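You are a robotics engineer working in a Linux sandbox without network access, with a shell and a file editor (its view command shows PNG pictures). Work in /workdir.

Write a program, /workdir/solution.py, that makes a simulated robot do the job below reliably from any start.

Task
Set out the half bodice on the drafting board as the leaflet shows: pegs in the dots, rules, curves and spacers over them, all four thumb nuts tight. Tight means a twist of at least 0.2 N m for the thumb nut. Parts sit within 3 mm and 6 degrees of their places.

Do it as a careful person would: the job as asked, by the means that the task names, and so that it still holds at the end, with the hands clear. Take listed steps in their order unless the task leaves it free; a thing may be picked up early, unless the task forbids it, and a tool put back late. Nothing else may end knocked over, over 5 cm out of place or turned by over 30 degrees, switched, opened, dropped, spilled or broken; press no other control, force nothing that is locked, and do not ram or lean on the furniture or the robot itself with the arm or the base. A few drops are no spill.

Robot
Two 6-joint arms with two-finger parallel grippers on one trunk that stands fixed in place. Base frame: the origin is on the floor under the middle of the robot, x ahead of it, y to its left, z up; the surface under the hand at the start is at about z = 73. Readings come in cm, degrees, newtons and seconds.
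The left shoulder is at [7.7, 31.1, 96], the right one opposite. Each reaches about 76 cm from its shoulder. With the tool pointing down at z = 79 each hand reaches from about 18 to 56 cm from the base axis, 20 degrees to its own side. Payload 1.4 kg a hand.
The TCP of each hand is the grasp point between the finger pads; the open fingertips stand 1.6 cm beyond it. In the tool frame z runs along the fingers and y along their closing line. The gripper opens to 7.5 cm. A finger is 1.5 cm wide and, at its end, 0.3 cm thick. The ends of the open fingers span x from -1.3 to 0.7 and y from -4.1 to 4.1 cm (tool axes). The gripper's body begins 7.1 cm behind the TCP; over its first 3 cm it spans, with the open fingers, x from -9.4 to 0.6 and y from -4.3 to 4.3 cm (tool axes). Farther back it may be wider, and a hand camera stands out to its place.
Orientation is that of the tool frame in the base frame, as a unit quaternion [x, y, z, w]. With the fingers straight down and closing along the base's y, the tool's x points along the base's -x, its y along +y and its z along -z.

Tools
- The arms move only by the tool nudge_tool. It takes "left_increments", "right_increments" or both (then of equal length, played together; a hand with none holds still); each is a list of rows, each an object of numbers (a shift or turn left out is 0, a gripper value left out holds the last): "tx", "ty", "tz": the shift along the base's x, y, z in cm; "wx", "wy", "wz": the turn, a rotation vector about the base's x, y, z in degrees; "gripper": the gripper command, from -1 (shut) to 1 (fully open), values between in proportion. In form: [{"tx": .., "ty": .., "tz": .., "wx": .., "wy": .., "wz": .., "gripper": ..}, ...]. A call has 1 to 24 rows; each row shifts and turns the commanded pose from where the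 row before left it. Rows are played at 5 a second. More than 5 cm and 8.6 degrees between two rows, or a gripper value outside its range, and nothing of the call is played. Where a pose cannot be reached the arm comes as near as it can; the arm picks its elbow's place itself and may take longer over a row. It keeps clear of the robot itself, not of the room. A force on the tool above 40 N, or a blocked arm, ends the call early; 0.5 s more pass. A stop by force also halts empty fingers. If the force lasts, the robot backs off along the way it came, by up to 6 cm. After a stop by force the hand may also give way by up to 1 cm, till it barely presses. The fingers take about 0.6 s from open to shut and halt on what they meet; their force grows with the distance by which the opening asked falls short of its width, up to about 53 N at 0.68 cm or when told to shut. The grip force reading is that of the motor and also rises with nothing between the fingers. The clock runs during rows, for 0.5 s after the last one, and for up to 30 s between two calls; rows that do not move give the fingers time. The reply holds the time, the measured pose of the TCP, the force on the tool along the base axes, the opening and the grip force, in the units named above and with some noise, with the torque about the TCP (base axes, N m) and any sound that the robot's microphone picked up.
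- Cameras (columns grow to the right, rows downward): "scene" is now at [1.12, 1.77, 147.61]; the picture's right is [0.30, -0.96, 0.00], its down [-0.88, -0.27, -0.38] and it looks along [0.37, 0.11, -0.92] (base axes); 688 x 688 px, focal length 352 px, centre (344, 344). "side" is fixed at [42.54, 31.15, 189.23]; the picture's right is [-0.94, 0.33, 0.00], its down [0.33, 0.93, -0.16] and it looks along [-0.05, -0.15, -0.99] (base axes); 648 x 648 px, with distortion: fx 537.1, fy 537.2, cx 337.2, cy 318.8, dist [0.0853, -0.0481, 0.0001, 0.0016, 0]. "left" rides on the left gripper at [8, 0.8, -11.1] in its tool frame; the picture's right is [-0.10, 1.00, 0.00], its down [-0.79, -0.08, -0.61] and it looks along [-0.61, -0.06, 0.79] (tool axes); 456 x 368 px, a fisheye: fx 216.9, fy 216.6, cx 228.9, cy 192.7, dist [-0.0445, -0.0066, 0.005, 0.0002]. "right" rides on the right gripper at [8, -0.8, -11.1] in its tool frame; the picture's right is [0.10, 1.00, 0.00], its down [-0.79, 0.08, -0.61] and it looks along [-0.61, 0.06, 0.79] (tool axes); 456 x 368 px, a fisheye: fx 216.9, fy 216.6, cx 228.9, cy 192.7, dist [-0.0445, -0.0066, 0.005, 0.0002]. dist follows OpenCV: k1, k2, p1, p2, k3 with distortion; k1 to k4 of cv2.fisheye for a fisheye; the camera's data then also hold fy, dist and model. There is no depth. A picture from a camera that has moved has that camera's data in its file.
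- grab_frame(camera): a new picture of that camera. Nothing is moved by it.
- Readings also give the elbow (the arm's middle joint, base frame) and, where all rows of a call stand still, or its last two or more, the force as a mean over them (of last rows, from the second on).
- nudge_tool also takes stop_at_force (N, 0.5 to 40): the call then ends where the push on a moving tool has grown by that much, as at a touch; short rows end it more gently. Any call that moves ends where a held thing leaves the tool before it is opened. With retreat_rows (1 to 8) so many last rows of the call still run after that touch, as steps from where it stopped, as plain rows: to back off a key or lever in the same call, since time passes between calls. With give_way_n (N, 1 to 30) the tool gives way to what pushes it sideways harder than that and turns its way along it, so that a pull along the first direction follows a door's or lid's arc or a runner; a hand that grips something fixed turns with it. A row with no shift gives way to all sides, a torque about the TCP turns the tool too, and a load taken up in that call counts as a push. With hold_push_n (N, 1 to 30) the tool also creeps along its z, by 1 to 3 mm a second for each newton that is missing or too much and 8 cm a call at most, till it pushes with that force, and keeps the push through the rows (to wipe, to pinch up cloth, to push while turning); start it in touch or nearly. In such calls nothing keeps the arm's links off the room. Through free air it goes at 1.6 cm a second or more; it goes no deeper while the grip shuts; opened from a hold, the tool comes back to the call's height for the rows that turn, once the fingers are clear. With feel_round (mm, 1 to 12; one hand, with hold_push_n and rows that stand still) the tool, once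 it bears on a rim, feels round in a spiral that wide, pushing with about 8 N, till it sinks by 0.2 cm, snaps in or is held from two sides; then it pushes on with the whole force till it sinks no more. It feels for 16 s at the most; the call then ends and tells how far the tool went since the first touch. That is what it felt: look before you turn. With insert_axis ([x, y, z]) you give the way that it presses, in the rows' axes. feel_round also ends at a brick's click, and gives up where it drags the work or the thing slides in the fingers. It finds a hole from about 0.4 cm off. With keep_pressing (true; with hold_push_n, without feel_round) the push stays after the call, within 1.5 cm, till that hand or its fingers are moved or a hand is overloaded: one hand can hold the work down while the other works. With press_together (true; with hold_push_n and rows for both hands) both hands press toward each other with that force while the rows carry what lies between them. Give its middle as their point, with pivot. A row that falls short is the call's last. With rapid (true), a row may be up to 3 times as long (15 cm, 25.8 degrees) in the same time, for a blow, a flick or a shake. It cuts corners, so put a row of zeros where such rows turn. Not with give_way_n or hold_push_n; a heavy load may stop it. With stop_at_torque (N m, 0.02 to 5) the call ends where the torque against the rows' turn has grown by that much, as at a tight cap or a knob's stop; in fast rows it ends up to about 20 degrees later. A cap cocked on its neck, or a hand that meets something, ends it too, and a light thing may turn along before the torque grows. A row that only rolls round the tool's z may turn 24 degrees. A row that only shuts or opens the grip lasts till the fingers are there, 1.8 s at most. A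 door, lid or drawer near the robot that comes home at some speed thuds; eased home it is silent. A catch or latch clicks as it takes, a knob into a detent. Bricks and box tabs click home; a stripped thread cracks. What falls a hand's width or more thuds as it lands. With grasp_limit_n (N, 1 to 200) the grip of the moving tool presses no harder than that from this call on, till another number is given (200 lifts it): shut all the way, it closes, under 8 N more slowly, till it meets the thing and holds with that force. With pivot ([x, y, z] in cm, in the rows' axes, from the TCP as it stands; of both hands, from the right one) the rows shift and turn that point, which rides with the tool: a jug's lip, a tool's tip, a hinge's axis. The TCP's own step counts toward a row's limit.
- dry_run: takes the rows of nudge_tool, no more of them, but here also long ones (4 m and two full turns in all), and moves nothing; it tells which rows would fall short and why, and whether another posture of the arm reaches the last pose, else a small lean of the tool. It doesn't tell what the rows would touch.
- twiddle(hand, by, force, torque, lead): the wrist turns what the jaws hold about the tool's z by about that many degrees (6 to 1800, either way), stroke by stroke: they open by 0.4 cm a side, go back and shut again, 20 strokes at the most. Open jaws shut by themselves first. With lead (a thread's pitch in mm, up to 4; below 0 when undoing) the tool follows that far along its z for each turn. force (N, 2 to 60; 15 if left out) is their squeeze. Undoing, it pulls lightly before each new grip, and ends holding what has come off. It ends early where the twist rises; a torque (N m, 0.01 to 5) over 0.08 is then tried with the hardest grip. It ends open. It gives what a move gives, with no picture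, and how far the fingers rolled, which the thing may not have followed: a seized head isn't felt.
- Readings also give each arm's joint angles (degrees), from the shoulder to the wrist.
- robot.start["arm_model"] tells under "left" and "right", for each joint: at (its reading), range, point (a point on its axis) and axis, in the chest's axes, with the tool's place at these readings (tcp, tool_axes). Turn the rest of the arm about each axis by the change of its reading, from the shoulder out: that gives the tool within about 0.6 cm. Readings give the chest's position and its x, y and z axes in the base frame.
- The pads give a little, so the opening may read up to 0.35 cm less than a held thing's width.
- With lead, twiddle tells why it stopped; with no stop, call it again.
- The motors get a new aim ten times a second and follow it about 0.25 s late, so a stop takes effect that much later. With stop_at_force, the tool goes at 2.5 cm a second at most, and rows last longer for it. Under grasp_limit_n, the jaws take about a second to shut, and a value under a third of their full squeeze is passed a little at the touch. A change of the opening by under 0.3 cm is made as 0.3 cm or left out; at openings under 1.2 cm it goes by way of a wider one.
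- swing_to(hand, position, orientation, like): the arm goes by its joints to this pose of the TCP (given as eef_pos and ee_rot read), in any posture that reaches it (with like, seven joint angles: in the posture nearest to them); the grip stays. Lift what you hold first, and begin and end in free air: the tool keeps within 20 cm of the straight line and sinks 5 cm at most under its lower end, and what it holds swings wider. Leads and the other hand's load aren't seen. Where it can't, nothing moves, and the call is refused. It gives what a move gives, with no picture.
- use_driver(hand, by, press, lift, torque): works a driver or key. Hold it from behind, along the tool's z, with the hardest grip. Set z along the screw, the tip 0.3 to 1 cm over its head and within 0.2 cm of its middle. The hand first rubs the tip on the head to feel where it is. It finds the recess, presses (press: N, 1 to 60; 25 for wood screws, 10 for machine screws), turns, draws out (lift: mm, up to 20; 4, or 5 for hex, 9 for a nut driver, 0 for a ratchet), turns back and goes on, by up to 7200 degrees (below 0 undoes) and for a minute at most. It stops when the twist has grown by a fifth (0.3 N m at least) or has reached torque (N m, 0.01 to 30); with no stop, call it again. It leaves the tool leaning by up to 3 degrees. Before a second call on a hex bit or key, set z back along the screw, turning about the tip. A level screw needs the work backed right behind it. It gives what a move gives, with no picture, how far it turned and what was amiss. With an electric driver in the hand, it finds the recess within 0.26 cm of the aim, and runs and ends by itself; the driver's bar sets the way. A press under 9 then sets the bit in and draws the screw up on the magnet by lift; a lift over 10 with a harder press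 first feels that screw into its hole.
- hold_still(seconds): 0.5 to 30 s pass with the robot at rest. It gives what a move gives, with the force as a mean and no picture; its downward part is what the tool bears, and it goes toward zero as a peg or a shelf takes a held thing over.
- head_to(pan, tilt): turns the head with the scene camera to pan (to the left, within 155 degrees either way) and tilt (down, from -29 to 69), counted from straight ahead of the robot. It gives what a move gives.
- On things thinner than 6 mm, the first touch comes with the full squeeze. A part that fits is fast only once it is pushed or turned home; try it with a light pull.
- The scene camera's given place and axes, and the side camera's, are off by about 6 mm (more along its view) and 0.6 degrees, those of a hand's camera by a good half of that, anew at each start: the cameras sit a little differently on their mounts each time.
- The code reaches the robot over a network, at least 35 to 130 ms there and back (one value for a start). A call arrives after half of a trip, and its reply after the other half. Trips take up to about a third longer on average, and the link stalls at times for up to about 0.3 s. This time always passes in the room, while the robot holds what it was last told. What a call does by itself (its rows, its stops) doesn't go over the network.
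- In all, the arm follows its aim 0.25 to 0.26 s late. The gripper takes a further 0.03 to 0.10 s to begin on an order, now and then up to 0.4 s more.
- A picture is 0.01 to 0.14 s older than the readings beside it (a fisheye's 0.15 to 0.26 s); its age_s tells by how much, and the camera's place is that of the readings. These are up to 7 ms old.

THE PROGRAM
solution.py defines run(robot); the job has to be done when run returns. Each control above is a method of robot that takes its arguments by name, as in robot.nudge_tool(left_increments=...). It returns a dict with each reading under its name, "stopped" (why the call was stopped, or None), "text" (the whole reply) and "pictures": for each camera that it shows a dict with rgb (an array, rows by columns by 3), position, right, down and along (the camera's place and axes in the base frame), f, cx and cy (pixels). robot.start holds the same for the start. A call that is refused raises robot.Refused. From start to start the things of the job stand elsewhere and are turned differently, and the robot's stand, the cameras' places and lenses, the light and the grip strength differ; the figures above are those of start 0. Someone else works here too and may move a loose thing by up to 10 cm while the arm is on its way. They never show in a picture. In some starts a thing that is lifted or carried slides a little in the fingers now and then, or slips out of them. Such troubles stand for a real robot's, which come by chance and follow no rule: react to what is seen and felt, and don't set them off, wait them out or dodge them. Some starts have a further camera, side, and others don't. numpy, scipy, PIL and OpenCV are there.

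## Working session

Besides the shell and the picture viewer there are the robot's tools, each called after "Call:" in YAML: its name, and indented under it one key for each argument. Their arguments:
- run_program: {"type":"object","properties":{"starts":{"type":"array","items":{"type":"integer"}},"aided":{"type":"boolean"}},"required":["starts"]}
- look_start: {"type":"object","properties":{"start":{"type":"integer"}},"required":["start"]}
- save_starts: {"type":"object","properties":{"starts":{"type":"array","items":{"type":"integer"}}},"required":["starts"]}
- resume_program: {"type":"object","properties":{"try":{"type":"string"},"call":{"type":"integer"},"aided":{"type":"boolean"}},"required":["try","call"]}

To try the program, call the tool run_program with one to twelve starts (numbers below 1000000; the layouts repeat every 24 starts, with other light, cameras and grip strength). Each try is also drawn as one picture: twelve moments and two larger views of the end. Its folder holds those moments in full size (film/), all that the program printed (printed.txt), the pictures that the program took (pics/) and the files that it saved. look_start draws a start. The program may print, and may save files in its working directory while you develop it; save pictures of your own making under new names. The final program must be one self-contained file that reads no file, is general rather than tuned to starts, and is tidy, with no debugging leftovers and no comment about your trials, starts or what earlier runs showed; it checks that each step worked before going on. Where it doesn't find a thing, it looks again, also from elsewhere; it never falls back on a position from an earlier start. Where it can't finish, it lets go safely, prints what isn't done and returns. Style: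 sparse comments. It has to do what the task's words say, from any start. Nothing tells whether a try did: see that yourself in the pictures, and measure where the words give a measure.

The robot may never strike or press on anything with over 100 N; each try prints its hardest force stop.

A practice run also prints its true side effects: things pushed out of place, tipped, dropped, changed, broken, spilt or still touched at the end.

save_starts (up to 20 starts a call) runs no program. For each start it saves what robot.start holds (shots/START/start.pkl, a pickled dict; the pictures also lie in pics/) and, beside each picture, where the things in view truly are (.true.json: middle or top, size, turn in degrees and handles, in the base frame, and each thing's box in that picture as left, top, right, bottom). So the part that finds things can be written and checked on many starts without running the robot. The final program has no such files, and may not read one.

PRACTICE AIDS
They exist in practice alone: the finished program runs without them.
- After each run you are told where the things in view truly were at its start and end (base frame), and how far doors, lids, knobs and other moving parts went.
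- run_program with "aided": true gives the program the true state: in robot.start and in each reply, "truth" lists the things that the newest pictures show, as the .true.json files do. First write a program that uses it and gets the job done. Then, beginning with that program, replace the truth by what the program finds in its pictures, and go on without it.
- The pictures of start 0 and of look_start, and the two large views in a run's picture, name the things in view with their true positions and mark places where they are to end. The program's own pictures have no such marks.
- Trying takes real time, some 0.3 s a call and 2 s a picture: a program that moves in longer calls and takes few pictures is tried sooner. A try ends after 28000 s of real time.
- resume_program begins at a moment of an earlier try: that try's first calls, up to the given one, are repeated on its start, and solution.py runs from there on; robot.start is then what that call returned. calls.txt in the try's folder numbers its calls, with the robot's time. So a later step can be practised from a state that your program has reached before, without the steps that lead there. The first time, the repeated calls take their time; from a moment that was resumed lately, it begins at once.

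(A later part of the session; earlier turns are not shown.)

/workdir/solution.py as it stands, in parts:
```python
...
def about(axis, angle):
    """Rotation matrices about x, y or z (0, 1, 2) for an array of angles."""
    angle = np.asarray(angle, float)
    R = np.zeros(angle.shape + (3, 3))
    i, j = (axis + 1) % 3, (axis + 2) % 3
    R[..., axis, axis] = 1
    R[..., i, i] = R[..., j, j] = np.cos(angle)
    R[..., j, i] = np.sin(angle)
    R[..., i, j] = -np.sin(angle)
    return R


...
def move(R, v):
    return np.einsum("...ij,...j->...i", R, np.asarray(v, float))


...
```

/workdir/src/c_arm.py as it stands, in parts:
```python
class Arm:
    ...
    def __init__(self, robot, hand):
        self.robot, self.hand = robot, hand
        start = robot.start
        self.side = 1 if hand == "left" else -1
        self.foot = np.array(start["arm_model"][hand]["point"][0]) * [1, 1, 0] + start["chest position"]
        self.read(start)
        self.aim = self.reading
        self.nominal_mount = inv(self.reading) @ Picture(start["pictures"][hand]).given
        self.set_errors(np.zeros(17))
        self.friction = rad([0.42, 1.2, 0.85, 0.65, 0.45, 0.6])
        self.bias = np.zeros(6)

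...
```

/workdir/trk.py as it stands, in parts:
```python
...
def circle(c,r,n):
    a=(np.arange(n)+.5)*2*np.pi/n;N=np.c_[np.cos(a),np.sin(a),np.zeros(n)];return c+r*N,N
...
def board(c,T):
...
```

```bash
cd /workdir; cat > src/a_geom.py <<'EOF'
import cv2
import numpy as np
from scipy.optimize import least_squares
from scipy.spatial.transform import Rotation

rad, deg, norm, inv = np.radians, np.degrees, np.linalg.norm, np.linalg.inv
UP = np.array([0.0, 0.0, 1.0])


class Trouble(Exception):
    """A step did not work out."""


# ---------------------------------------------------------------- geometry (cm, radians)

def rot(v):
    return Rotation.from_rotvec(v).as_matrix()


def rotvec(R):
    return Rotation.from_matrix(R).as_rotvec()


def about(axis, angle):
    """Rotation matrices about x, y or z (0, 1, 2) for an array of angles."""
    angle = np.asarray(angle, float)
    R = np.zeros(angle.shape + (3, 3))
    i, j = (axis + 1) % 3, (axis + 2) % 3
    R[..., axis, axis] = 1
    R[..., i, i] = R[..., j, j] = np.cos(angle)
    R[..., j, i] = np.sin(angle)
    R[..., i, j] = -np.sin(angle)
    return R


def pose(R=np.eye(3), p=(0, 0, 0)):
    T = np.zeros(np.broadcast_shapes(np.shape(R)[:-2], np.shape(p)[:-1]) + (4, 4))
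    T[..., :3, :3], T[..., :3, 3], T[..., 3, 3] = R, p, 1
    return T


def vec(*parts):
    return np.stack(np.broadcast_arrays(*parts), -1).astype(float)


def flat(x, y, z, yaw):
    return pose(about(2, yaw), vec(x, y, z))


def shift(p):
    return pose(p=np.asarray(p, float))


def lift(z):
    return shift(vec(0, 0, z))


def apply(T, X):
    origin = T[:3, 3] if T.ndim == 2 else T[..., None, :3, 3]
    return np.asarray(X, float) @ np.swapaxes(T[..., :3, :3], -1, -2) + origin


def move(R, v):
    return np.einsum("...ij,...j->...i", R, np.asarray(v, float))


def yaw_of(T):
    return np.arctan2(T[..., 1, 0], T[..., 0, 0])


def lean_of(T):
    return np.arccos(np.clip(T[2, 2], -1, 1))


def levelled(T, z):
    return flat(T[0, 3], T[1, 3], z, yaw_of(T))


def wrap(a):
    return (a + np.pi) % (2 * np.pi) - np.pi


def unit(v):
    return v / (norm(v, axis=-1, keepdims=True) + 1e-12)


def between(A, B, t):
    w = rotvec(B[:3, :3] @ A[:3, :3].T)
    return pose(rot(np.outer(t, w)) @ A[:3, :3], A[:3, 3] + np.outer(t, B[:3, 3] - A[:3, 3]))


def eased(n):
    t = np.arange(1, n + 1) / n
    return t * t * (3 - 2 * t)


def pointing(yaw, tilt=0.0):
    """Tool orientation with level jaws, the fingers leaning away from the camera by tilt."""
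    return about(2, yaw) @ about(1, np.pi - np.asarray(tilt))


def resample(points, step):
    """Evenly spaced points along a polyline, and its direction at each."""
    points = np.asarray(points, float)
    s = np.r_[0, np.cumsum(norm(np.diff(points, axis=0), axis=1))]
    n = max(1, round(s[-1] / step))
    at = (np.arange(n) + 0.5) * s[-1] / n

    def point(t):
        return np.stack([np.interp(t, s, c) for c in points.T], -1)

    return point(at), unit(point(at + 0.05) - point(at - 0.05))


def ring(centre, radius, n):
    a = (np.arange(n) + 0.5) * 2 * np.pi / n
    return centre + radius * vec(np.cos(a), np.sin(a), 0), vec(-np.sin(a), np.cos(a), 0)


def joined(pairs):
    return [np.concatenate(column) for column in zip(*pairs)]


def box(half_x, half_y):
    return vec(half_x * np.array([-1, 1, 1, -1, -1]), half_y * np.array([-1, -1, 1, 1, -1]), 0)


EOF
cat > src/b_kin.py <<'EOF'
# ---------------------------------------------------------------- the robot's build
# Joints: heading, shoulder, elbow, wrist pitch, wrist roll, spin.

SHOULDER, UPPER, FORE, WRIST, HAND = np.array(
    [[2.0, 0, 0], [0, 0, 26.4], [-6.0, 0, 24.5], [0, 0, 7.4], [4.46, 0, 16.6]])
LOW, HIGH = rad([-125, -50, 32, -83, -65, -114]), rad([125, 108, 162, 85, 65, 114])
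FRICTION = rad([0.37, 1.1, 0.65, 0.6, 0.6, 0.55])
PLATE_X, PLATE_Y, PLATE_Z = 16.4, 41.5, (84.0, 86.2)
TIP_FRONT, TIP_BACK, TIP_Z = 0.65, -0.6, 1.6
# A finger's sections: z, the x of its back edge, its thickness.
FINGER = [(1.6, -0.6, 0.25), (1.0, -1.1, 0.33), (0.3, -1.8, 0.42), (-0.5, -2.5, 0.53), (-1.3, -3.3, 0.65),
          (-2.5, -4.4, 1.2), (-4.2, -6.0, 2.0), (-6.0, -9.4, 3.0)]


def chain(q):
    """Joint axes, joint places and tool pose, from the foot of the arm."""
    R1 = about(2, q[..., 0])
    R2, R3, R4 = (R1 @ about(1, q[..., 1:k].sum(-1)) for k in (2, 3, 4))
    R5 = R4 @ about(0, q[..., 4])
    R6 = R5 @ about(2, q[..., 5])
    p2 = move(R1, SHOULDER)
    p3 = p2 + move(R2, UPPER)
    p4 = p3 + move(R3, FORE)
    p5 = p4 + move(R4, WRIST)
    axes = np.stack([R1[..., 2], R1[..., 1], R1[..., 1], R1[..., 1], R4[..., 0], R5[..., 2]], -2)
    return axes, np.stack([0 * p2, p2, p3, p4, p5, p5], -2), pose(R6, p5 + move(R6, HAND))


def jacobian(q, points):
    """How points given in the tool's frame move with each joint: points x 3 x 6."""
    axes, places, T = chain(q)
    return np.swapaxes(np.cross(axes, apply(T, points)[:, None] - places), 1, 2)


def unchain(T):
    R = T[..., :3, :3]
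    w = T[..., :3, 3] - move(R, HAND)
    heading = np.arctan2(w[..., 1], w[..., 0])
    L = about(2, -heading) @ R
    roll = -np.arcsin(np.clip(L[..., 1, 2], -1, 1))
    pitch = np.arctan2(L[..., 0, 2], L[..., 2, 2]) % (2 * np.pi)
    spin = np.arctan2(L[..., 1, 0], L[..., 1, 1])
    x = np.hypot(w[..., 0], w[..., 1]) - SHOULDER[0] - WRIST[2] * np.sin(pitch)
    z = w[..., 2] - WRIST[2] * np.cos(pitch)
    a, b = norm(UPPER), norm(FORE)
    bend = np.arccos(np.clip((x * x + z * z - a * a - b * b) / (2 * a * b), -1, 1))
    shoulder = np.arctan2(x, z) - np.arctan2(b * np.sin(bend), a + b * np.cos(bend))
    elbow = bend - np.arctan2(FORE[0], FORE[2])
    return np.stack([heading, shoulder, elbow, pitch - shoulder - elbow, roll, spin], -1)


def slack(q):
    """Degrees left to the nearest joint limit."""
    return deg(np.minimum(q - LOW, HIGH - q).min(-1))


def finger_points(opening, sections=FINGER, sides=(-1, 1)):
    return np.array([(x, side * (opening / 2 + y), z) for z, back, thick in sections for side in sides
                     for y in (0, thick) for x in np.linspace(TIP_FRONT, back, 3 if z > -1 else 5)])


def grid(*axes):
    return np.stack(np.meshgrid(*axes, indexing="ij"), -1).reshape(-1, len(axes)).astype(float)


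HOUSING = grid(np.linspace(-9.4, 0.6, 5), np.linspace(-4.5, 4.5, 4), (-7.1, -10))
CAMERA = grid((-1.5, 1.5), (-1.5, 1.5), (0, 3)) @ about(1, rad(142.3)).T + (8, 0, -11.1)
BODY = np.vstack([HOUSING, CAMERA, grid((-8, -1), (-3.5, 3.5), (-16, -24)), vec((6, 3.5, 1), 0, (-13, -13.5, -14))])


EOF
cat > src/c_parts.py <<'EOF'
# ---------------------------------------------------------------- the kit
# The pattern is drafted in inches: u from the nape to the waist, v from the centre line outward.

TABLE, TOP, THICK = 73.0, 75.2, 0.8
BOARD = box(23.5, 15.0)
RACK = box(10.0, 1.6)
RACK_TOP = 75.0
PEG_LENGTH, PEG_IN_RACK, PEG_DEPTH = 4.6, 73.5, 1.4
GOLD = 72


def spot(u, v):
    return vec((np.asarray(u) - 8) * 2.54, (4.75 - np.asarray(v)) * 2.54, 0)


DOTS = dict(neck=spot(3, 0), chest=spot(9, 0), shoulder=spot(1, 7.5), mid=spot(5, 7.5), arm=spot(9, 7.5))
STUDS = dict(nape=spot(0, 3.5), under=spot(9, 9.5), side=spot(16, 8.5), waist=spot(16, 0))
STUD_HEIGHT = dict(nape=3.6, under=3.6, side=2.8, waist=2.8)
PINS = {**DOTS, **STUDS}
QUARTER = np.linspace(0, np.pi / 2, 40)
NECKLINE = spot(3 * np.cos(QUARTER), 3.5 * np.sin(QUARTER))
ARMHOLE = spot(5 + 4 * np.sin(QUARTER), 9.5 - 2 * np.cos(QUARTER))


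def drawn_lines():
    strokes = [((0, 0), (16, 0)), ((0, 0), (0, 7.5)), ((0, 7.5), (5, 7.5)), ((7, 7.5), (9, 7.5)), ((9, 0), (9, 9)),
               ((9, 9.5), (16, 8.5)), ((16, 0), (16, 8.5)), ((0.25, 4.5), (1, 7.5))]
    X, D = joined([resample([spot(*a), spot(*b)], 0.5) for a, b in strokes])
    clear = norm(X[:, None] - list(PINS.values()), axis=2).min(1) > 1.1
    return X[clear], D[clear]


LINES = drawn_lines()
DOT_RIMS = joined([ring(dot, 0.75, 14) for dot in DOTS.values()])
BOARD_RIM = resample(BOARD, 0.8)


class Slab:
    """A flat part: a band of even width along a spine, with holes. Its origin is the middle of its underside."""

    def __init__(self, hue, spine, holes, width, corner, height=THICK):
        self.hue, self.width, self.height = hue, width, height
        self.round = len(spine) == 1
        self.spine, ways = (np.array(spine), vec([1], 0, 0)) if self.round else resample(spine, 0.5)
        self.home = self.spine.mean(0)
        self.spine, self.holes = self.spine - self.home, np.array(holes) - self.home
        self.headings = np.arctan2(ways[:, 1], ways[:, 0])
        r, c = width / 2, width / 2 - corner
        arc = corner * vec(np.sin(QUARTER), -np.cos(QUARTER), 0) + (c, -c, 0)
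        cap = np.vstack([arc, arc[::-1] * (1, -1, 1)])
        side = r * np.cross(ways, UP)
        loop = np.vstack([self.spine + side, apply(flat(*self.holes[-1], self.headings[-1]), cap),
                          (self.spine - side)[::-1], apply(flat(*self.holes[0], self.headings[0] + np.pi), cap)])
        self.outline, self.ways = resample(np.vstack([loop, loop[:1]]), 0.2 if self.round else 0.35)
        straight = not self.round and np.ptp(self.headings) < 0.01
        self.reversible = straight and len(holes) > 1 and norm(self.holes + self.holes[::-1]) < 0.1
        self.lopsided = straight and not self.reversible
        self.core = np.vstack([self.spine, self.holes]) + UP * height / 2

    def silhouette(self, eye):
        """The outline as seen from eye: where a wall shows, its lower edge."""
        wall = np.sum((eye - self.outline) * np.cross(self.ways, UP), 1) > 0
        return self.outline + np.outer(~wall, UP) * self.height, self.ways

    def hole_rims(self):
        X, D = joined([ring(hole + UP * self.height, 0.46, 12) for hole in self.holes])
        return X, -D


class Peg:
    hue, width, height, round = GOLD, 0.8, PEG_LENGTH, True
    core = vec(0, 0, np.linspace(0.2, 4.4, 9))
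    outline = ring(0, 0.4, 8)[0]
    holes = np.zeros((1, 3))

    @staticmethod
    def silhouette(eye):
        near = unit(eye * (1, 1, 0))
        right = np.cross(UP, near)
        z = np.outer(np.linspace(0.7, 3.9, 14), UP)
        a = np.linspace(-0.9, 0.9, 5)[:, None]
        out, way = np.cos(a) * near + np.sin(a) * right, np.cos(a) * right - np.sin(a) * near
        return joined([(z + 0.4 * right, 0 * z + UP), (z - 0.4 * right, 0 * z - UP),
                       (PEG_LENGTH * UP - 0.25 * out, -way), (0.25 * out, way)])


def rule(hue, *pins):
    return Slab(hue, [PINS[pins[0]], PINS[pins[-1]]], [PINS[p] for p in pins], 2.6, 0.5), pins


def curve(hue, line, *pins):
    return Slab(hue, line, [PINS[p] for p in pins], 2.4, 1.2), pins


PARTS = dict(green=rule(170, "under", "side"), red=rule(31, "shoulder", "mid", "arm"),
             blue=rule(251, "neck", "chest", "waist"), orange=rule(52, "waist", "side"),
             yellow=rule(76, "chest", "arm", "under"), purple=curve(300, NECKLINE, "neck", "nape"),
             pink=curve(4, ARMHOLE, "mid", "under"), teal=rule(214, "nape", "shoulder"))
PEG = Peg()
SPACER = Slab(None, [0 * UP], [0 * UP], 2.2, 1.1)
NUT = Slab(GOLD, [0 * UP], [0 * UP], 3.0, 1.5, 1.0)


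EOF
cat > src/d_pic.py <<'EOF'
# ---------------------------------------------------------------- seeing

class Picture:
    def __init__(self, data):
        rgb = data["rgb"].astype(np.float32)
        lit = rgb[(rgb.mean(2) > 50) & (rgb.max(2) < 250)]
        self.rgb = rgb / np.median(lit / lit.mean(1, keepdims=True), 0)
        self.grey = self.rgb.mean(2)
        self.f = np.array([data["f"], data.get("fy", data["f"])])
        self.c = np.array([data["cx"], data["cy"]])
        self.fisheye = np.array(data["dist"]) if data.get("model") == "fisheye" else None
        axes = Rotation.from_matrix(np.c_[data["right"], data["down"], data["along"]]).as_matrix()
        self.place = pose(axes, data["position"])
        self.open = np.zeros(self.grey.shape, np.uint8)
        self.open[4:-4, 4:-4] = 1
        if self.fisheye is not None:
            v, u = np.indices(self.grey.shape)
            self.open[np.hypot(u - self.c[0], v - self.c[1]) > 1.02 * self.f[0]] = 0

    def bend(self, t):
        k, s = self.fisheye, t * t
        return 1 + s * (k[0] + s * (k[1] + s * (k[2] + s * k[3])))

    def project(self, X):
        if self.fisheye is None:
            return X[..., :2] / np.maximum(X[..., 2:], 1.0) * self.f + self.c
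        r = np.hypot(X[..., 0], X[..., 1]) + 1e-9
        t = np.minimum(np.arctan2(r, X[..., 2]), 1.5)
        return X[..., :2] * (t * self.bend(t) / r)[..., None] * self.f + self.c

    def pixel(self, X):
        return self.project(apply(inv(self.place), X))

    @staticmethod
    def sample(image, uv):
        uv = np.atleast_2d(uv).astype(np.float32)
        return cv2.remap(image, uv.reshape(len(uv), -1, 2), None, cv2.INTER_LINEAR).reshape(uv.shape[:-1])

    def shows(self, X):
        return self.sample(self.open, self.pixel(X)) > 0

    def hide_hull(self, X, grow=3):
        hull = cv2.convexHull(np.rint(self.pixel(X)).astype(np.int32))
        cv2.fillConvexPoly(self.open, hull, 0)
        cv2.polylines(self.open, [hull], True, 0, 2 * grow)

    def colour(self, hue, pure=False):
        """How much of this hue each pixel holds; greys give 0. With pure, shading is divided out."""
        if hue is None:
            return 255 - self.rgb.max(2)
        a, b = self.rgb @ np.float32([0.707, -0.707, 0]), self.rgb @ np.float32([0.408, 0.408, -0.816])
        c, s = float(np.cos(rad(hue))), float(np.sin(rad(hue)))
        amount = np.maximum(a * c + b * s - (2.0 if pure else 0.7) * np.abs(b * c - a * s), 0)
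        return amount / (self.grey + 15) if pure else amount

    def dark_marks(self, size):
        closed = cv2.morphologyEx(self.grey, cv2.MORPH_CLOSE, np.ones((size, size)))
        return (closed - self.grey) / (closed + 20)

    def search(self, layers, z, area, yaws, step=0.3):
        """Slide weighted point patterns over the plane at height z. Gives the best score and pose at each place."""
        half = int(max(norm(X[:, :2], axis=1).max() for _, X, _ in layers) / step) + 2
        xs, ys = (np.arange(lo - half * step, hi + half * step, step) for lo, hi in area)
        uv = self.pixel(vec(xs[:, None], ys, z))
        seen = self.sample(self.open, uv)
        view = np.dstack([cv2.GaussianBlur(self.sample(image, uv) * seen, (0, 0), 0.7) for image, _, _ in layers])
        best = None
        for yaw in yaws:
            pattern = np.zeros((2 * half + 1, 2 * half + 1, len(layers)), np.float32)
            for k, (_, X, weights) in enumerate(layers):
                i, j = np.rint(X @ about(2, yaw)[:2].T / step + half).astype(int).T
                np.add.at(pattern, (i, j, k), weights)
            score = cv2.matchTemplate(view, pattern, cv2.TM_CCORR)
            if best is None:
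                best, turn = score, np.full(score.shape, yaw)
            turn[score > best] = yaw
            best = np.maximum(best, score)
        peaks = np.argwhere(best == cv2.dilate(best, np.ones((7, 7))))
        peaks = sorted(map(tuple, peaks), key=lambda p: -best[p])[:12]
        return [(best[i, j], flat(xs[i + half], ys[j + half], z, turn[i, j])) for i, j in peaks]

    def trace(self, image, T, X, D, reach, least, ridge=False):
        """Look across an outline for the place where image falls outward (or for a dark line on it)."""
        P = apply(T, X)
        keep = self.shows(P)
        if not keep.any():
            return X[keep], X[keep, :2], X[keep, :2], np.zeros(0, bool)
        X, D, P = X[keep], D[keep], P[keep]
        uv = self.pixel(P)
        t = unit(self.pixel(P + 0.01 * D @ T[:3, :3].T) - uv)
        n = t[:, ::-1] * (-1, 1)
        s = np.arange(-reach - 3, reach + 3.01, 0.25)
        profile = sum(self.sample(image, (uv + k * t)[:, None] + s[:, None] * n[:, None]) for k in (-1, 0, 1)) / 3
        m = len(s) - 24

        def at(k):
            return profile[:, 12 + k:12 + k + m]

        if ridge:
            high, low = np.minimum(at(-10), at(10)), (at(-2) + at(0) + at(2)) / 3
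            score = at(-8) + at(8) - at(-2) - at(2)
        else:
            high, low = at(-6), at(6)
            score = at(-4) + at(-2) - at(2) - at(4)
        good = high - low > least[0] + least[1] * np.maximum(high, low)
        good[:, 1:-1] &= (score[:, 1:-1] >= score[:, :-2]) & (score[:, 1:-1] >= score[:, 2:])
        good[:, [0, -1]] = False
        i, j = np.arange(len(X)), np.argmax(good * score / (1 + (s[12:-12] / reach) ** 2), 1).clip(1, m - 2)
        a, b, c = score[i, j - 1], score[i, j], score[i, j + 1]
        off = s[12 + j] + 0.25 * np.clip((a - c) / (2 * (a - 2 * b + c) - 1e-6), -0.5, 0.5)
        return X, uv + off[:, None] * n, n, good[i, j]

    def fit(self, start, frame, doubt, edges, reaches):
        """Move a model from start till its edges lie on the picture's.

        doubt: how far it may turn about and shift along the axes of frame. Gives the pose, the share of the
        visible edge points that agree, their number, and the doubt that is left.
        """
        T, total, prior = start, np.zeros(6), 1 / np.square(doubt)
        H = np.diag(prior)
        for reach in reaches:
            X, U, n, found = joined(edges(T, reach))
            if found.sum() < 6:
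                return start, 0.0, 0, np.array(doubt)
            for _ in range(3):
                P = apply(T, X)
                uv = self.pixel(P)
                r = np.sum((uv - U) * n, 1)
                G = np.stack([np.sum((self.pixel(P + 1e-3 * e) - uv) * n, 1) * 1e3 for e in frame[:3, :3].T], 1)
                J = np.c_[np.cross(apply(inv(frame), P), G), G]
                w = found / (1 + (r / (0.4 * reach)) ** 2) ** 2 / (0.45 * reach) ** 2
                H = J.T @ (J * w[:, None]) + np.diag(prior)
                total -= np.linalg.solve(H, J.T @ (w * r) + prior * total)
                T = frame @ pose(rot(total[:3]), total[3:]) @ inv(frame) @ start
        agree = found & (np.abs(r) < 0.8)
        return T, agree.mean(), int(agree.sum()), np.sqrt(np.diag(inv(H)))

    def fit_board(self, start, frame, doubt, reaches):
        white = self.rgb.min(2)

        def edges(T, reach):
            eye = apply(inv(T), self.place[:3, 3])
            X, D = BOARD_RIM
            sheer = np.sum((eye - X) * np.cross(D, UP), 1) < 0
            return [self.trace(white, T, *LINES, reach, (4, 0.1), ridge=True),
                    self.trace(white, T, DOT_RIMS[0], -DOT_RIMS[1], min(reach, 3), (8, 0.25)),
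                    self.trace(white, T, X[sheer], D[sheer], reach, (4, 0.1))]

        return self.fit(start, frame, doubt, edges, reaches)

    def fit_part(self, shape, start, frame, doubt, reaches):
        pure, plain = self.colour(shape.hue, True), self.colour(shape.hue)

        def edges(T, reach):
            outline = shape.silhouette(apply(inv(T), self.place[:3, 3]))
            if shape.hue is None:
                return [self.trace(plain, T, *outline, reach, (8, 0))]
            if reach > 2:
                return [self.trace(pure, T, *outline, reach, (0.04, 0.35))]
            holes = [] if shape is PEG else [self.trace(plain, T, *shape.hole_rims(), reach, (4, 0.25))]
            return [self.trace(plain, T, *outline, reach, (4, 0.4))] + holes

        return self.fit(start, frame, doubt, edges, reaches)

    def find_board(self, yaws):
        X, D = BOARD_RIM
        out = 0.6 * np.cross(D, UP)
        marks = np.vstack([LINES[0], np.repeat(list(PINS.values()), 8, 0)])
        layers = [(self.dark_marks(7), marks, 3 / len(marks)),
                  (np.log(self.rgb.max(2) + 20), np.vstack([X - out, X + out]), np.repeat([1, -1], len(X)) / len(X))]
        return self.search(layers, TOP, ((18, 58), (-20, 50)), yaws)[0][1]

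    def aim_at_board(self, board):
        """Turn the camera by a few degrees so that the board's lines fall on dark lines of the picture."""
        dark = (self.dark_marks(7) > 0.2) & (cv2.dilate(self.grey, np.ones((5, 5))) > 90) & (self.open > 0)
        nearness = np.exp(-cv2.distanceTransform((~dark).astype(np.uint8), cv2.DIST_L2, 3) ** 2 / 18)
        turns = rot(rad(grid(np.arange(-9, 9.1, 0.75), np.arange(-9, 9.1, 0.75), np.arange(-6, 7, 2))))
        P = apply(inv(self.place) @ board, LINES[0][::2])
        score = self.sample(nearness, self.project(P @ turns)).sum(1)
        self.place = self.place @ pose(turns[score.argmax()])

    def fingertip(self, tool, opening, side):
        """The pixel of a finger's front corner, where it stands against something bright."""
        tip, root = self.pixel(apply(tool, [fingertip(opening, side), (0.2, side * (opening / 2 + 0.3), -1.3)]))
        way = unit(tip - root)
        along, across = np.arange(-22, 14, 0.25), np.arange(-14, 14, 0.25)
        uv = tip + along[:, None, None] * way + across[:, None] * way[::-1] * (-1, 1)
        patch = self.sample(self.grey, uv)
        dark, bright = np.percentile(patch[:24], 10), np.median(patch[-60:])
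        labels = cv2.connectedComponents((patch < (dark + bright) / 2).astype(np.uint8))[1]
        finger = labels == np.bincount(labels[:8].ravel(), labels[:8].ravel() > 0).argmax()
        end = np.flatnonzero(finger.any(1))[-1]
        if bright < 1.8 * dark or not 30 < end < len(along) - 4 or finger[end - 6].sum() > 28:
            return None
        return uv[end, 0] + (np.nonzero(finger[end - 8:end + 1])[1].mean() * (uv[0, 1] - uv[0, 0]))


def fingertip(opening, side):
    return vec(0.62, side * (opening / 2 + 0.1), 1.55)


EOF
cat > src/e_arm.py <<'EOF'
# ---------------------------------------------------------------- moving

# What the readings miss: joint offsets, sag under gravity, the foot's lean and place, the camera's mount.
USUAL_ERRORS = np.r_[np.zeros(6), 0.005, 0.02, 0.12, np.zeros(10)]
ERROR_SPREAD = np.r_[rad([0.8, 1, 1.2, 3, 1.5, 3]), 0.01, 0.03, 0.1, rad([0.4, 0.7]), 0.3, 0.3, rad([0.35] * 3), [0.5] * 3]


class Arm:
    """One arm: its readings, a calibrated model of where it truly is, and aims that take up its joints' friction."""

    def __init__(self, robot, hand):
        self.robot, self.hand = robot, hand
        start = robot.start
        self.side = 1 if hand == "left" else -1
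        self.foot = np.array(start["arm_model"][hand]["point"][0]) * (1, 1, 0) + start["chest position"]
        self.read(start)
        self.aim = self.reading
        self.given_mount = inv(self.reading) @ Picture(start["pictures"][hand]).place
        self.set_errors(USUAL_ERRORS)
        self.bias, self.wrist_lag = np.zeros(6), FRICTION.copy()
        self.parked, self.load = False, None

    def read(self, reply):
        h, s = self.hand, -self.side
        self.reply = reply
        self.opening = reply[h + "_gripper_width"]
        self.reading = pose(Rotation.from_quat(reply[h + "_ee_rot"]).as_matrix(), reply[h + "_eef_pos"])
        q = rad((np.array(reply[h + "_joint angles"])[[0, 1, 3, 4, 5, 6]] - (0, 0, 0, 0, 90, 0)) * (s, 1, 1, 1, s, s))
        J = jacobian(q, np.zeros((1, 3)))[0]
        miss = self.reading[:3, 3] - self.foot - chain(q)[2][:3, 3]
        self.q = q + J.T @ np.linalg.solve(J @ J.T + 100 * np.eye(3), miss)

    def set_errors(self, x):
        self.errors = x
        self.stand = pose(rot([x[9], x[10], 0]), self.foot + (x[11], x[12], 0))
        self.mount = self.given_mount @ pose(rot(x[13:16]), x[16:19])

    def sag(self, q):
        axes, places, T = chain(q)
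        shoulder, elbow, wrist = (places[..., j, :] for j in (1, 2, 3))
        masses = [(shoulder + elbow) / 2, elbow, wrist, T[..., :3, 3] - 11 * T[..., :3, 2] - 4 * T[..., :3, 0]]
        out = self.errors[:6] + 0 * q
        for j, weights in ((1, (1.0, 0.8, 1.1, 0.9)), (2, (0, 0, 1.1, 0.9)), (3, (0, 0, 0, 0.9))):
            lever = sum(w * (m - places[..., j, :]) for w, m in zip(weights, masses))
            out[..., j] += self.errors[5 + j] * np.sum(np.cross(UP, lever) * axes[..., j, :], -1) / 100
        return out

    def true(self, q):
        return self.stand @ chain(q + self.sag(q))[2]

    def solve(self, T, rounds=3):
        q = exact = unchain(inv(self.stand) @ T)
        for _ in range(rounds):
            q = exact - self.sag(q)
        return q

    @property
    def tool(self):
        return self.true(self.q)

    def calibrate(self, views, board, board_doubt):
        """Fit the errors to views of the board and of the fingertips. Gives the board's pose and what is left over."""
        Q, seen = np.array([v.q for v in views]), np.array([v.board for v in views])
        tips = [(fingertip(v.opening, side), uv) for v in views for side, uv in v.tips if uv is not None]
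        usual = np.r_[USUAL_ERRORS, board[:2, 3], yaw_of(board)]
        spread = np.r_[ERROR_SPREAD, board_doubt, board_doubt, board_doubt / 80]

        def misses(x):
            self.set_errors(x[:-3])
            D = inv(self.true(Q) @ self.mount) @ flat(x[-3], x[-2], TOP, x[-1]) @ inv(seen)
            at_tips = [(views[0].project(apply(inv(self.mount), X)) - uv) / 0.5 for X, uv in tips]
            return np.concatenate([D[:, :3, 3].ravel() / 0.07, deg(rotvec(D[:, :3, :3])).ravel() / 0.2, *at_tips])

        def costs(z):
            m = misses(usual + z * spread)
            return np.r_[m / (1 + m * m / 4) ** 0.25, z]

        x = usual + spread * least_squares(costs, (np.r_[self.errors, usual[-3:]] - usual) / spread).x
        left = np.median(np.abs(misses(x)[:3 * len(views)])) * 0.07
        return flat(x[-3], x[-2], TOP, x[-1]), left

    def send(self, aims, opening=None, **options):
        """Play joint aims. False if the robot stopped on the way."""
        rows, firsts = [], []
        for A in shift(self.foot) @ chain(np.asarray(aims))[2]:
            step = np.r_[A[:3, 3] - self.aim[:3, 3], deg(rotvec(A[:3, :3] @ self.aim[:3, :3].T))]
            n = int(max(norm(step[:3]) / 4.9, norm(step[3:]) / 8.5)) + 1
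            rows += [dict(zip(("tx", "ty", "tz", "wx", "wy", "wz"), map(float, step / n))) for _ in range(n)]
            self.aim = A
        if opening is not None:
            rows[0]["gripper"] = float(np.clip(opening / 3.75 - 1, -1, 1))
        for k in range(0, len(rows), 24):
            self.read(self.robot.nudge_tool(**{self.hand + "_increments": rows[k:k + 24]}, **options))
            if self.reply["stopped"]:
                self.aim = self.reading
                return False
        return True

    def follow(self, path, rest=2, free=True, **options):
        """Play joint targets, each aim leading its joint by the friction in the direction it travels."""
        before = at = self.q
        way, aims = np.zeros(6), []
        for q in path:
            moved = np.abs(q - at) > rad(0.06)
            way, at = np.where(moved, np.sign(q - at), way), np.where(moved, q, at)
            aims.append(q + self.bias + way * FRICTION)
        done = self.send(aims + aims[-1:] * rest, **options)
        if done and rest and free:
            sliding = way * (self.q - before) > rad(0.5)
            self.bias += 0.5 * sliding * np.clip(path[-1] - self.q, -rad(0.8), rad(0.8))
        return done

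    def line(self, T, speed=2.0, **options):
        A = self.tool
        span = max(norm(T[:3, 3] - A[:3, 3]), deg(norm(rotvec(T[:3, :3] @ A[:3, :3].T))) / 3) / speed
        return self.follow(self.solve(between(A, T, eased(int(1.5 * span) + 2))), **options)

    def hold(self, rows=2, **options):
        """Stand still with the aims in the middle of the friction."""
        return self.send([self.q + self.bias] * rows, **options)

    def look(self):
        picture = Picture(self.robot.grab_frame(camera=self.hand)["pictures"][self.hand])
        tool = self.tool
        picture.q, picture.opening, picture.place = self.q, self.opening, tool @ self.mount
        for side in (-1, 1):
            for k in (0, 4, 6):
                picture.hide_hull(apply(tool, finger_points(self.opening, FINGER[k:k + (5 if k == 0 else 3)], [side])), 2)
        picture.hide_hull(apply(tool, np.vstack([HOUSING * (1, 1.3, 1), grid((-8, 0), (-4, 4), (-20,))])))
        return picture


EOF
```

```text
(no output)
```

```bash
cd /workdir; rm src/b_pic.py src/c_arm.py; cat > src/f_table.py <<'EOF'
# ---------------------------------------------------------------- what stands where

WORK_AREA = ((14, 82), (-55, 84))
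LEAFLET = box(6.0, 21.5) + (6.0, 0, 0)
LEAFLET_TOP = TABLE + 36
CARRY = TOP + 6.0


class Thing:
    def __init__(self, name, shape, pose=None):
        self.name, self.shape, self.pose = name, shape, pose
        self.placed = False


class Relief:
    """Heights of everything on the table, also widened by some margins."""
    STEP, CORNER, MARGINS = 0.2, np.array([-30.0, -90.0]), (0.2, 0.4, 0.6, 1.2)

    def __init__(self, solids):
        z = np.full((650, 1000), TABLE, np.float32)
        for outline, top in sorted(solids, key=lambda solid: solid[1]):
            cells = np.rint(((outline[:, :2] - self.CORNER) / self.STEP - 0.5)[:, ::-1] * 16).astype(np.int32)
            cv2.fillPoly(z, [cells], float(top), shift=4)
        sizes = [2 * round(m / self.STEP) - 1 for m in self.MARGINS]
        self.maps = [cv2.dilate(z, cv2.getStructuringElement(cv2.MORPH_ELLIPSE, (s, s))) for s in sizes]

    def depth(self, X, level):
        """How deep the deepest of each set of points lies in something."""
        cell = ((X[..., :2] - self.CORNER) / self.STEP).astype(int)
        return (self.maps[level][cell[..., 0].clip(0, 649), cell[..., 1].clip(0, 999)] - X[..., 2]).max(-1)

    def crowding(self, T, opening):
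        """What it costs to have the hand at each of the poses T; infinite where it would touch something."""
        tips, roots = apply(T, finger_points(opening, FINGER[:5])), apply(T, finger_points(opening, FINGER[5:]))
        body = apply(T, BODY)
        hit = (self.depth(tips, 0) > 0.25) | (self.depth(roots, 2) > -0.2) | (self.depth(body, 2) > -0.5)
        tight = 4.0 * (self.depth(tips, 1) > 0.25) + 1.5 * (self.depth(tips, 2) > 0.25)
        tight += 2.0 * (self.depth(roots, 3) > -0.5) + 2.0 * (self.depth(body, 3) > -1.5)
        hand = np.concatenate([roots, body], -2)
        return np.where(hit | on_plate(hand, 0.7), np.inf, tight + 2.0 * on_plate(hand, 1.8))


def on_plate(X, margin, under=-np.inf):
    x, y, z = np.moveaxis(X, -1, 0)
    return ((x < PLATE_X + margin) & (np.abs(y) < PLATE_Y + margin) & (z < PLATE_Z[1] + margin) & (z > under)).any(-1)


def hide_thing(picture, shape, T, margin=0.3):
    X = apply(T, shape.core)
    sizes = 1.2 * picture.f[0] * (shape.width / 2 + margin) / norm(X - picture.place[:3, 3], axis=1)
    for uv, size in zip(np.rint(picture.pixel(X)).astype(int), sizes):
        cv2.circle(picture.open, uv.tolist(), int(size) + 2, 0, -1)


def hide_prism(picture, outline, low, high):
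    X = resample(outline, 2.0)[0] * (1, 1, 0)
    picture.hide_hull(np.vstack([X + low * UP, X + high * UP]), 1)


def band(X, D, inside, outside):
    """Points just inside an outline, which count for it, and just outside, which count against it."""
    out = np.cross(D, UP)
    return np.vstack([X - inside * out, X + outside * out]), np.repeat([1, -1], len(X)) / len(X)


def find_parts(picture, shape, area, z):
    """Likely poses of such a part lying at height z, the best first."""
    X, weights = band(shape.outline, shape.ways, 0.45, 0.7)
    if shape.hue is None:
        size = int(4.5 * picture.f[0] / abs(picture.place[2, 3] - z)) | 1
        layers, least = [(picture.dark_marks(size), X, weights)], 0.12
    else:
        layers, least = [(np.minimum(picture.colour(shape.hue, True) / 0.13, 1) - 0.5, X, weights)], 0.4
    yaws = rad(np.arange(0, 1 if shape.round else 180 if shape.reversible or shape.lopsided else 360, 3))
    found = picture.search(layers, z + 0.7 * shape.height, area, yaws)
    return [levelled(T, z) for score, T in found if score > least]


def find_leaflet(picture, board):
    y = np.arange(-25, 25.1, 0.5)
    weights = np.where(np.abs(y) < 21.3, 1.0, -1.0) / len(y)
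    layers = [(np.log(picture.grey + 20), np.vstack([vec(0.5, y, 0), vec(-0.7, y, 0)]), np.r_[weights, -weights])]
    return picture.search(layers, TABLE, ((board[0, 3] + 19, 78), (-20, 50)), rad(np.arange(-24, 25, 1.5)))[0][1]


def find_rack(picture):
    X, weights = band(*resample(RACK, 0.4), 0.6, 1.3)
    layers = [(np.minimum(picture.colour(42, True) / 0.13, 1) - 0.5, X, weights)]
    score, T = picture.search(layers, RACK_TOP - 0.6, WORK_AREA, rad(np.arange(0, 180, 2)))[0]
    return levelled(T, TABLE) if score > 0.35 else None


def polar(arm, T):
    """A tool pose as reach, heading, height, yaw from that heading, tilt and roll."""
    x, y, z = T[:3, 3] - arm.foot * (1, 1, 0)
    heading = np.arctan2(y, x)
    yaw, pitch, roll = Rotation.from_matrix(T[:3, :3] @ about(1, np.pi)).as_euler("ZYX")
    return np.array([np.hypot(x, y), heading, z, wrap(yaw - heading), -pitch, roll])


def from_polar(arm, c):
    r, heading, z, yaw, tilt, roll = np.moveaxis(np.asarray(c, float), -1, 0)
    R = about(2, heading + yaw) @ about(1, -tilt) @ about(0, roll) @ about(1, np.pi)
    return pose(R, vec(r * np.cos(heading), r * np.sin(heading), z) + arm.foot * (1, 1, 0))


class Table:
    """The robot's knowledge of the table, and its ways of moving and looking over it."""

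    def __init__(self, robot):
        self.robot = robot
        self.arms = [Arm(robot, "left"), Arm(robot, "right")]
        self.board = self.leaflet = self.rack = None
        self.scene_error = np.eye(4)
        self.things = []

    def relief(self, without=None):
        solids = []
        if self.board is not None:
            solids += [(apply(self.board, BOARD), TOP), (apply(self.leaflet, LEAFLET), LEAFLET_TOP)]
            solids += [(apply(self.board, PEG.outline + STUDS[s]), TOP + STUD_HEIGHT[s]) for s in STUDS]
        if self.rack is not None:
            solids.append((apply(self.rack, RACK), RACK_TOP))
        for thing in self.things:
            if thing is not without and thing.pose is not None:
                X = apply(thing.pose, thing.shape.outline + thing.shape.height * UP)
                solids.append((X, X[:, 2].max()))
        return Relief(solids)

    def travel(self, arm, T, opening=None):
        """Swing round the arm's foot to T, drawing in or rising where something is in the way."""
        for other in self.arms:
            if other is not arm and not other.parked and not arm.parked is None:
                self.park(other)
        arm.parked = False
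        a, b = polar(arm, arm.tool), polar(arm, T)
        relief = self.relief(arm.load and arm.load[0])
        fingers = finger_points(max(arm.opening, opening or 0), FINGER[::2])
        carried = fingers[:1] if arm.load is None else apply(arm.load[1], arm.load[0].shape.outline[::3])
        t = np.linspace(0, 1, 41)[:, None]
        hump = np.minimum(1, 4 * np.minimum(t, 1 - t))
        options = []
        for inward, upward in ((0, 0), (0, 3), (4, 1), (-4, 1), (8, 2), (0, 8), (-8, 4), (14, 4), (8, 10), (20, 8)):
            s = t if inward == upward == 0 else np.clip(1.3 * t - 0.15, 0, 1)
            path = from_polar(arm, a + s * (b - a) + np.sin(hump * np.pi / 2) * (-inward, 0, upward, 0, 0, 0))
            hand, load = apply(path, np.vstack([fingers, BODY])), apply(path, carried)
            faults = np.maximum(-slack(arm.solve(path, 1)), 0) + np.maximum(relief.depth(hand, 3) + 1.0, 0)
            faults += np.maximum(relief.depth(load, 3) + 1.0, 0) + on_plate(hand, 1.5) + on_plate(load, 1, PLATE_Z[0] - 1.3)
            options.append((faults[2:-2].sum() + 0.01 * len(options), path))
            if options[-1][0] < 0.2:
                break
        q = arm.solve(min(options, key=lambda option: option[0])[1])
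        strides = np.abs(deg(np.diff(q, axis=0))) / (4.5, 4.5, 6, 6, 6, 7)
        s = np.r_[0, np.cumsum(strides.max(1) + 1e-6)]
        at = s[-1] * eased(int(1.4 * s[-1]) + 3)
        if not arm.follow(np.stack([np.interp(at, s, joint) for joint in q.T], 1), opening=opening):
            raise Trouble(f"the {arm.hand} arm was stopped on its way: {arm.reply['stopped']}")

    def park(self, arm):
        arm.parked = None
        self.travel(arm, from_polar(arm, (29, arm.side * rad(85), 97, 0, 0, 0)))
        arm.parked = True

    def scene(self):
        for arm in self.arms:
            if not arm.parked:
                self.park(arm)
        picture = Picture(self.robot.grab_frame(camera="scene")["pictures"]["scene"])
        picture.place = picture.place @ self.scene_error
        hide_prism(picture, box(PLATE_X, PLATE_Y), *PLATE_Z)
        return picture

    def hide_known(self, picture, without=None, only_placed=False):
        for thing in self.things:
            if thing is not without and thing.pose is not None and (thing.placed or not only_placed):
                hide_thing(picture, thing.shape, thing.pose)

    def see_board(self, picture, wide=False):
        """The board's pose as this hand picture shows it, or None."""
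        camera = picture.place
        frame = shift(camera[:3, 3] + 14 * camera[:3, 2])
        doubt, reaches = np.r_[[rad(0.3)] * 3, 0.4, 0.4, 0.15], (7, 4, 2, 1.5)
        if wide:
            picture.aim_at_board(self.board)
            doubt, reaches = np.r_[[rad(4)] * 3, 2, 2, 2], (10, 8, 6, 4, 2, 1.5)
        T, share, count, left = picture.fit_board(self.board, frame, doubt, reaches)
        T, picture.place = camera @ inv(picture.place) @ T, camera
        picture.quality = share, count, left
        return T if share > 0.55 and count > (90 if wide else 25) else None

    def viewpoints(self, arm, count):
        """Poses, as unlike as can be, from which the hand camera sees much of the board."""
        n, rng = 3000, np.random.default_rng(0)
        T = from_polar(arm, rng.uniform((22, -1.1, 85, -1.8, -0.25, 0), (58, 1.3, 93, 1.8, 0.65, 0), (n, 6)))
        q = arm.solve(T, 1)
        picture = Picture(self.robot.start["pictures"][arm.hand])
        uv = picture.project(apply(inv(T @ arm.mount) @ self.board, LINES[0][::4]))
        seen = ((picture.sample(picture.open, uv) > 0) & (uv[..., 1] < 230) & (np.abs(uv[..., 0] - 228) < 190)).mean(1)
        hand = apply(T, BODY)
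        free = (slack(q) > 4) & (self.relief().depth(hand + (4, 0, 0), 3) < -6) & ~on_plate(hand, 5)
        good = np.flatnonzero(free & (seen > min(0.6, np.sort(seen[free])[-60])))
        chosen = [good[np.argmax(seen[good] + 0.02 * T[good, 2, 3] - 0.2 * np.abs(q[good, 5]))]]
        spread = q[good] * (1, 2, 1, 2, 2, 1)
        while len(chosen) < count:
            gaps = norm(spread[:, None] - q[chosen] * (1, 2, 1, 2, 2, 1), axis=2).min(1)
            chosen.append(good[gaps.argmax()])
        return T[chosen]

    def calibrate(self, arm, board_doubt):
        views, miss = [], np.inf
        for k, T in enumerate(self.viewpoints(arm, 18)):
            self.travel(arm, T, opening=(7.5, 2.5)[k % 2])
            arm.hold()
            view = arm.look()
            board = self.see_board(view, wide=True)
            if board is None:
                continue
            view.board = inv(view.place) @ board
            view.tips = [(side, view.fingertip(arm.tool, view.opening, side)) for side in (-1, 1)]
            views.append(view)
            board, miss = arm.calibrate(views, self.board, board_doubt)
            if len(views) >= 10 and miss < 0.08:
                break
        if len(views) < 5 or miss > 0.15:
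            raise Trouble(f"the {arm.hand} hand's camera does not make out the board")
        self.board = board
        return views

    def survey(self):
        """Find the board and the leaflet, calibrate both arms and the head camera on the board."""
        picture = self.scene()
        self.board = picture.find_board(rad(np.arange(0, 360, 2)))
        self.leaflet = find_leaflet(picture, self.board)
        doubt = (1e-4, 1e-4, 0.03, 0.5, 0.5, 1e-3)
        self.board = levelled(picture.fit_board(self.board, self.board, doubt, (4, 3, 2, 1.5))[0], TOP)
        self.calibrate(self.arms[0], 1.0)
        self.calibrate(self.arms[1], 0.02)
        doubt = np.r_[[rad(0.6)] * 3, 0.6, 0.6, 0.9]
        seen = picture.fit_board(self.board, picture.place, doubt, (8, 6, 4, 2, 1.5))[0]
        self.scene_error = inv(picture.place) @ self.board @ inv(seen) @ picture.place
        picture.place = picture.place @ self.scene_error
        self.leaflet = find_leaflet(picture, self.board)
        return picture


EOF
cat > an16.py <<'EOF'
import pickle,json,glob,time
exec(''.join(open(f).read() for f in sorted(glob.glob('src/*.py'))))
np.set_printoptions(precision=2,suppress=True,linewidth=200)
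import cam
ims=[]
for st in range(24):
    s=pickle.load(open(f'shots/{st}/start.pkl','rb'));p=Picture(s['pictures']['scene']);t0=time.time()
    tr={t['name'].split()[0]:t for f in glob.glob(f'shots/{st}/pics/*.true.json') for t in json.load(open(f))['things']}
    hide_prism(p,box(PLATE_X,PLATE_Y),*PLATE_Z)
    B=p.find_board(rad(np.arange(0,360,2)));L=find_leaflet(p,B)
    B,sh,n,_=p.fit_board(B,B,(1e-4,1e-4,.03,.5,.5,1e-3),(4,3,2,1.5));t=tr['drafting']
    Bt=flat(*t['centre'][:2],TOP,rad(t['yaw']))
    seen=p.fit_board(Bt,p.place,np.r_[[rad(.6)]*3,.6,.6,.9],(8,6,4,2,1.5));p.place=Bt@inv(seen[0])@p.place
    o=f"{st} B {B[:2,3]-t['centre'][:2]} {deg(yaw_of(B))-t['yaw']:.1f} {sh:.2f} {seen[1]:.2f} L {L[:2,3]} {deg(yaw_of(L)):.0f}"
    hide_prism(p,apply(L,LEAFLET),TABLE,LEAFLET_TOP);F=[]
    for n,(shape,_) in PARTS.items():
        f=find_parts(p,shape,WORK_AREA,TABLE)
        if not f:o+=f' {n}:none';continue
        e=norm(f[0][:2,3]-tr[n]['centre'][:2]) if n in tr else -1
        if e>(.6 if n not in('pink','purple') else 2):o+=f' {n}:{e:.1f}'
        F.append((shape,f[0]))
    for sh,T in F:hide_thing(p,sh,T)
    hide_prism(p,apply(Bt,BOARD),TOP-.3,TOP)
    R=find_rack(p);P=np.array([t['centre'] for t in json.load(open(f'shots/{st}/pics/000_scene.true.json'))['things'] if 'peg' in t['name']])
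    o+=f' rack {R[:2,3]-P.mean(0)[:2]}' if len(P)==5 else ''
    print(o,'%.1fs'%(time.time()-t0))
EOF
python3 an16.py
```

```text
0 B [2.69 0.69] 1.1 0.27 0.99 L [62.8 20.2] 3 red:0.7 orange:16.1 yellow:0.8 rack [-0.3  -0.02] 3.7s
1 B [ -2.88 -22.41] 180.0 0.23 0.91 L [66.1  7.9] 0 blue:none orange:12.5 pink:none rack [-19.54  36.8 ] 3.3s
2 B [ -2.93 -36.56] 2.9 0.10 0.97 L [67.  26.8] -3 red:2.5 orange:8.7 teal:none 3.2s
3 B [1.84 0.1 ] -0.2 0.38 0.94 L [61.6 14.8] 0 orange:12.7 rack [-11.1   35.08] 4.1s
4 B [ -2.12 -22.54] 179.9 0.25 0.95 L [67.9 11.5] -2 orange:17.5 teal:none rack [-7.9 31.5] 3.3s
5 B [1.22 0.43] -0.2 0.36 0.94 L [61.6 19.6] -2 orange:10.2 rack [-0.38  0.2 ] 3.3s
6 B [-2.9  -0.07] 179.0 0.39 0.88 L [68.2 11.2] 0 orange:10.5 teal:none rack [-20.82  33.4 ] 3.4s
7 B [0.74 0.31] 0.2 0.79 0.95 L [61.9 22.9] 0 orange:10.4 pink:none teal:none rack [-0.32 -0.4 ] 3.4s
8 B [3.86 1.  ] 1.6 0.23 0.94 L [61.3 20.2] 2 red:6.2 rack [-0.52  0.26] 3.4s
9 B [-2.56  0.6 ] 0.1 0.37 0.92 L [66.1 17.8] 7 orange:9.1 yellow:0.6 rack [-0.44 -0.1 ] 3.4s
10 B [-0.19 -0.05] 0.1 0.96 0.99 L [61.6 11.8] 0 rack [-0.48 -0.06] 3.3s
11 B [ -1.89 -37.16] 0.6 0.08 0.97 L [67.  19.9] 2 orange:14.6 teal:none rack [-0.32  0.12] 3.3s
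12 B [ 0.83 -0.02] 0.6 0.71 0.97 L [63.7 16.9] -2 orange:7.1 teal:none rack [-16.9  34.2] 3.3s
13 B [-0.64  1.22] -0.2 0.85 0.86 L [67. 22.] 2 teal:0.8 rack [-0.54  0.4 ] 2.9s
14 B [-0.51 -0.73] 0.1 0.91 0.93 L [61.9 14.8] 0 red:10.4 blue:0.7 orange:0.6 teal:0.6 rack [-0.2 -0. ] 3.3s
15 B [3.06 0.38] -0.2 0.34 0.98 L [61.  14.8] 0 orange:8.9 rack [-19.06  31.22] 3.4s
16 B [3.61 0.04] 0.7 0.29 0.99 L [62.2  5.2] 3 red:10.3 blue:0.8 orange:0.6 teal:none rack [-19.7  26.7] 3.3s
17 B [ 2.15 -0.1 ] -0.1 0.34 0.99 L [61.  11.5] 0 orange:7.8 rack [-0.3   0.04] 3.4s
18 B [ 3.07 -0.25] 0.7 0.41 0.99 L [61.6 17.2] 2 red:0.6 orange:12.6 rack [-0.4 -0.1] 3.2s
19 B [0.82 0.97] 0.4 0.49 0.98 L [62.5 18.4] 2 orange:8.8 rack [-13.08  34.6 ] 3.2s
20 B [1.96 1.12] 0.2 0.43 0.94 L [63.4 23.8] 0 orange:11.4 yellow:0.6 rack [-0.42  0.1 ] 3.2s
21 B [  1.56 -39.71] -0.6 0.14 0.99 L [61.9 35.8] 3 orange:113.5 teal:none rack [-0.5  0.2] 3.3s
22 B [-2.75 11.43] 3.8 0.13 0.94 L [64.  12.1] 0 orange:10.3 rack [-12.   33.5] 3.3s
23 B [2.88 0.63] -0.0 0.38 0.94 L [63.1 13.3] 2 blue:0.6 rack [-0.26  0.16] 3.4s
```

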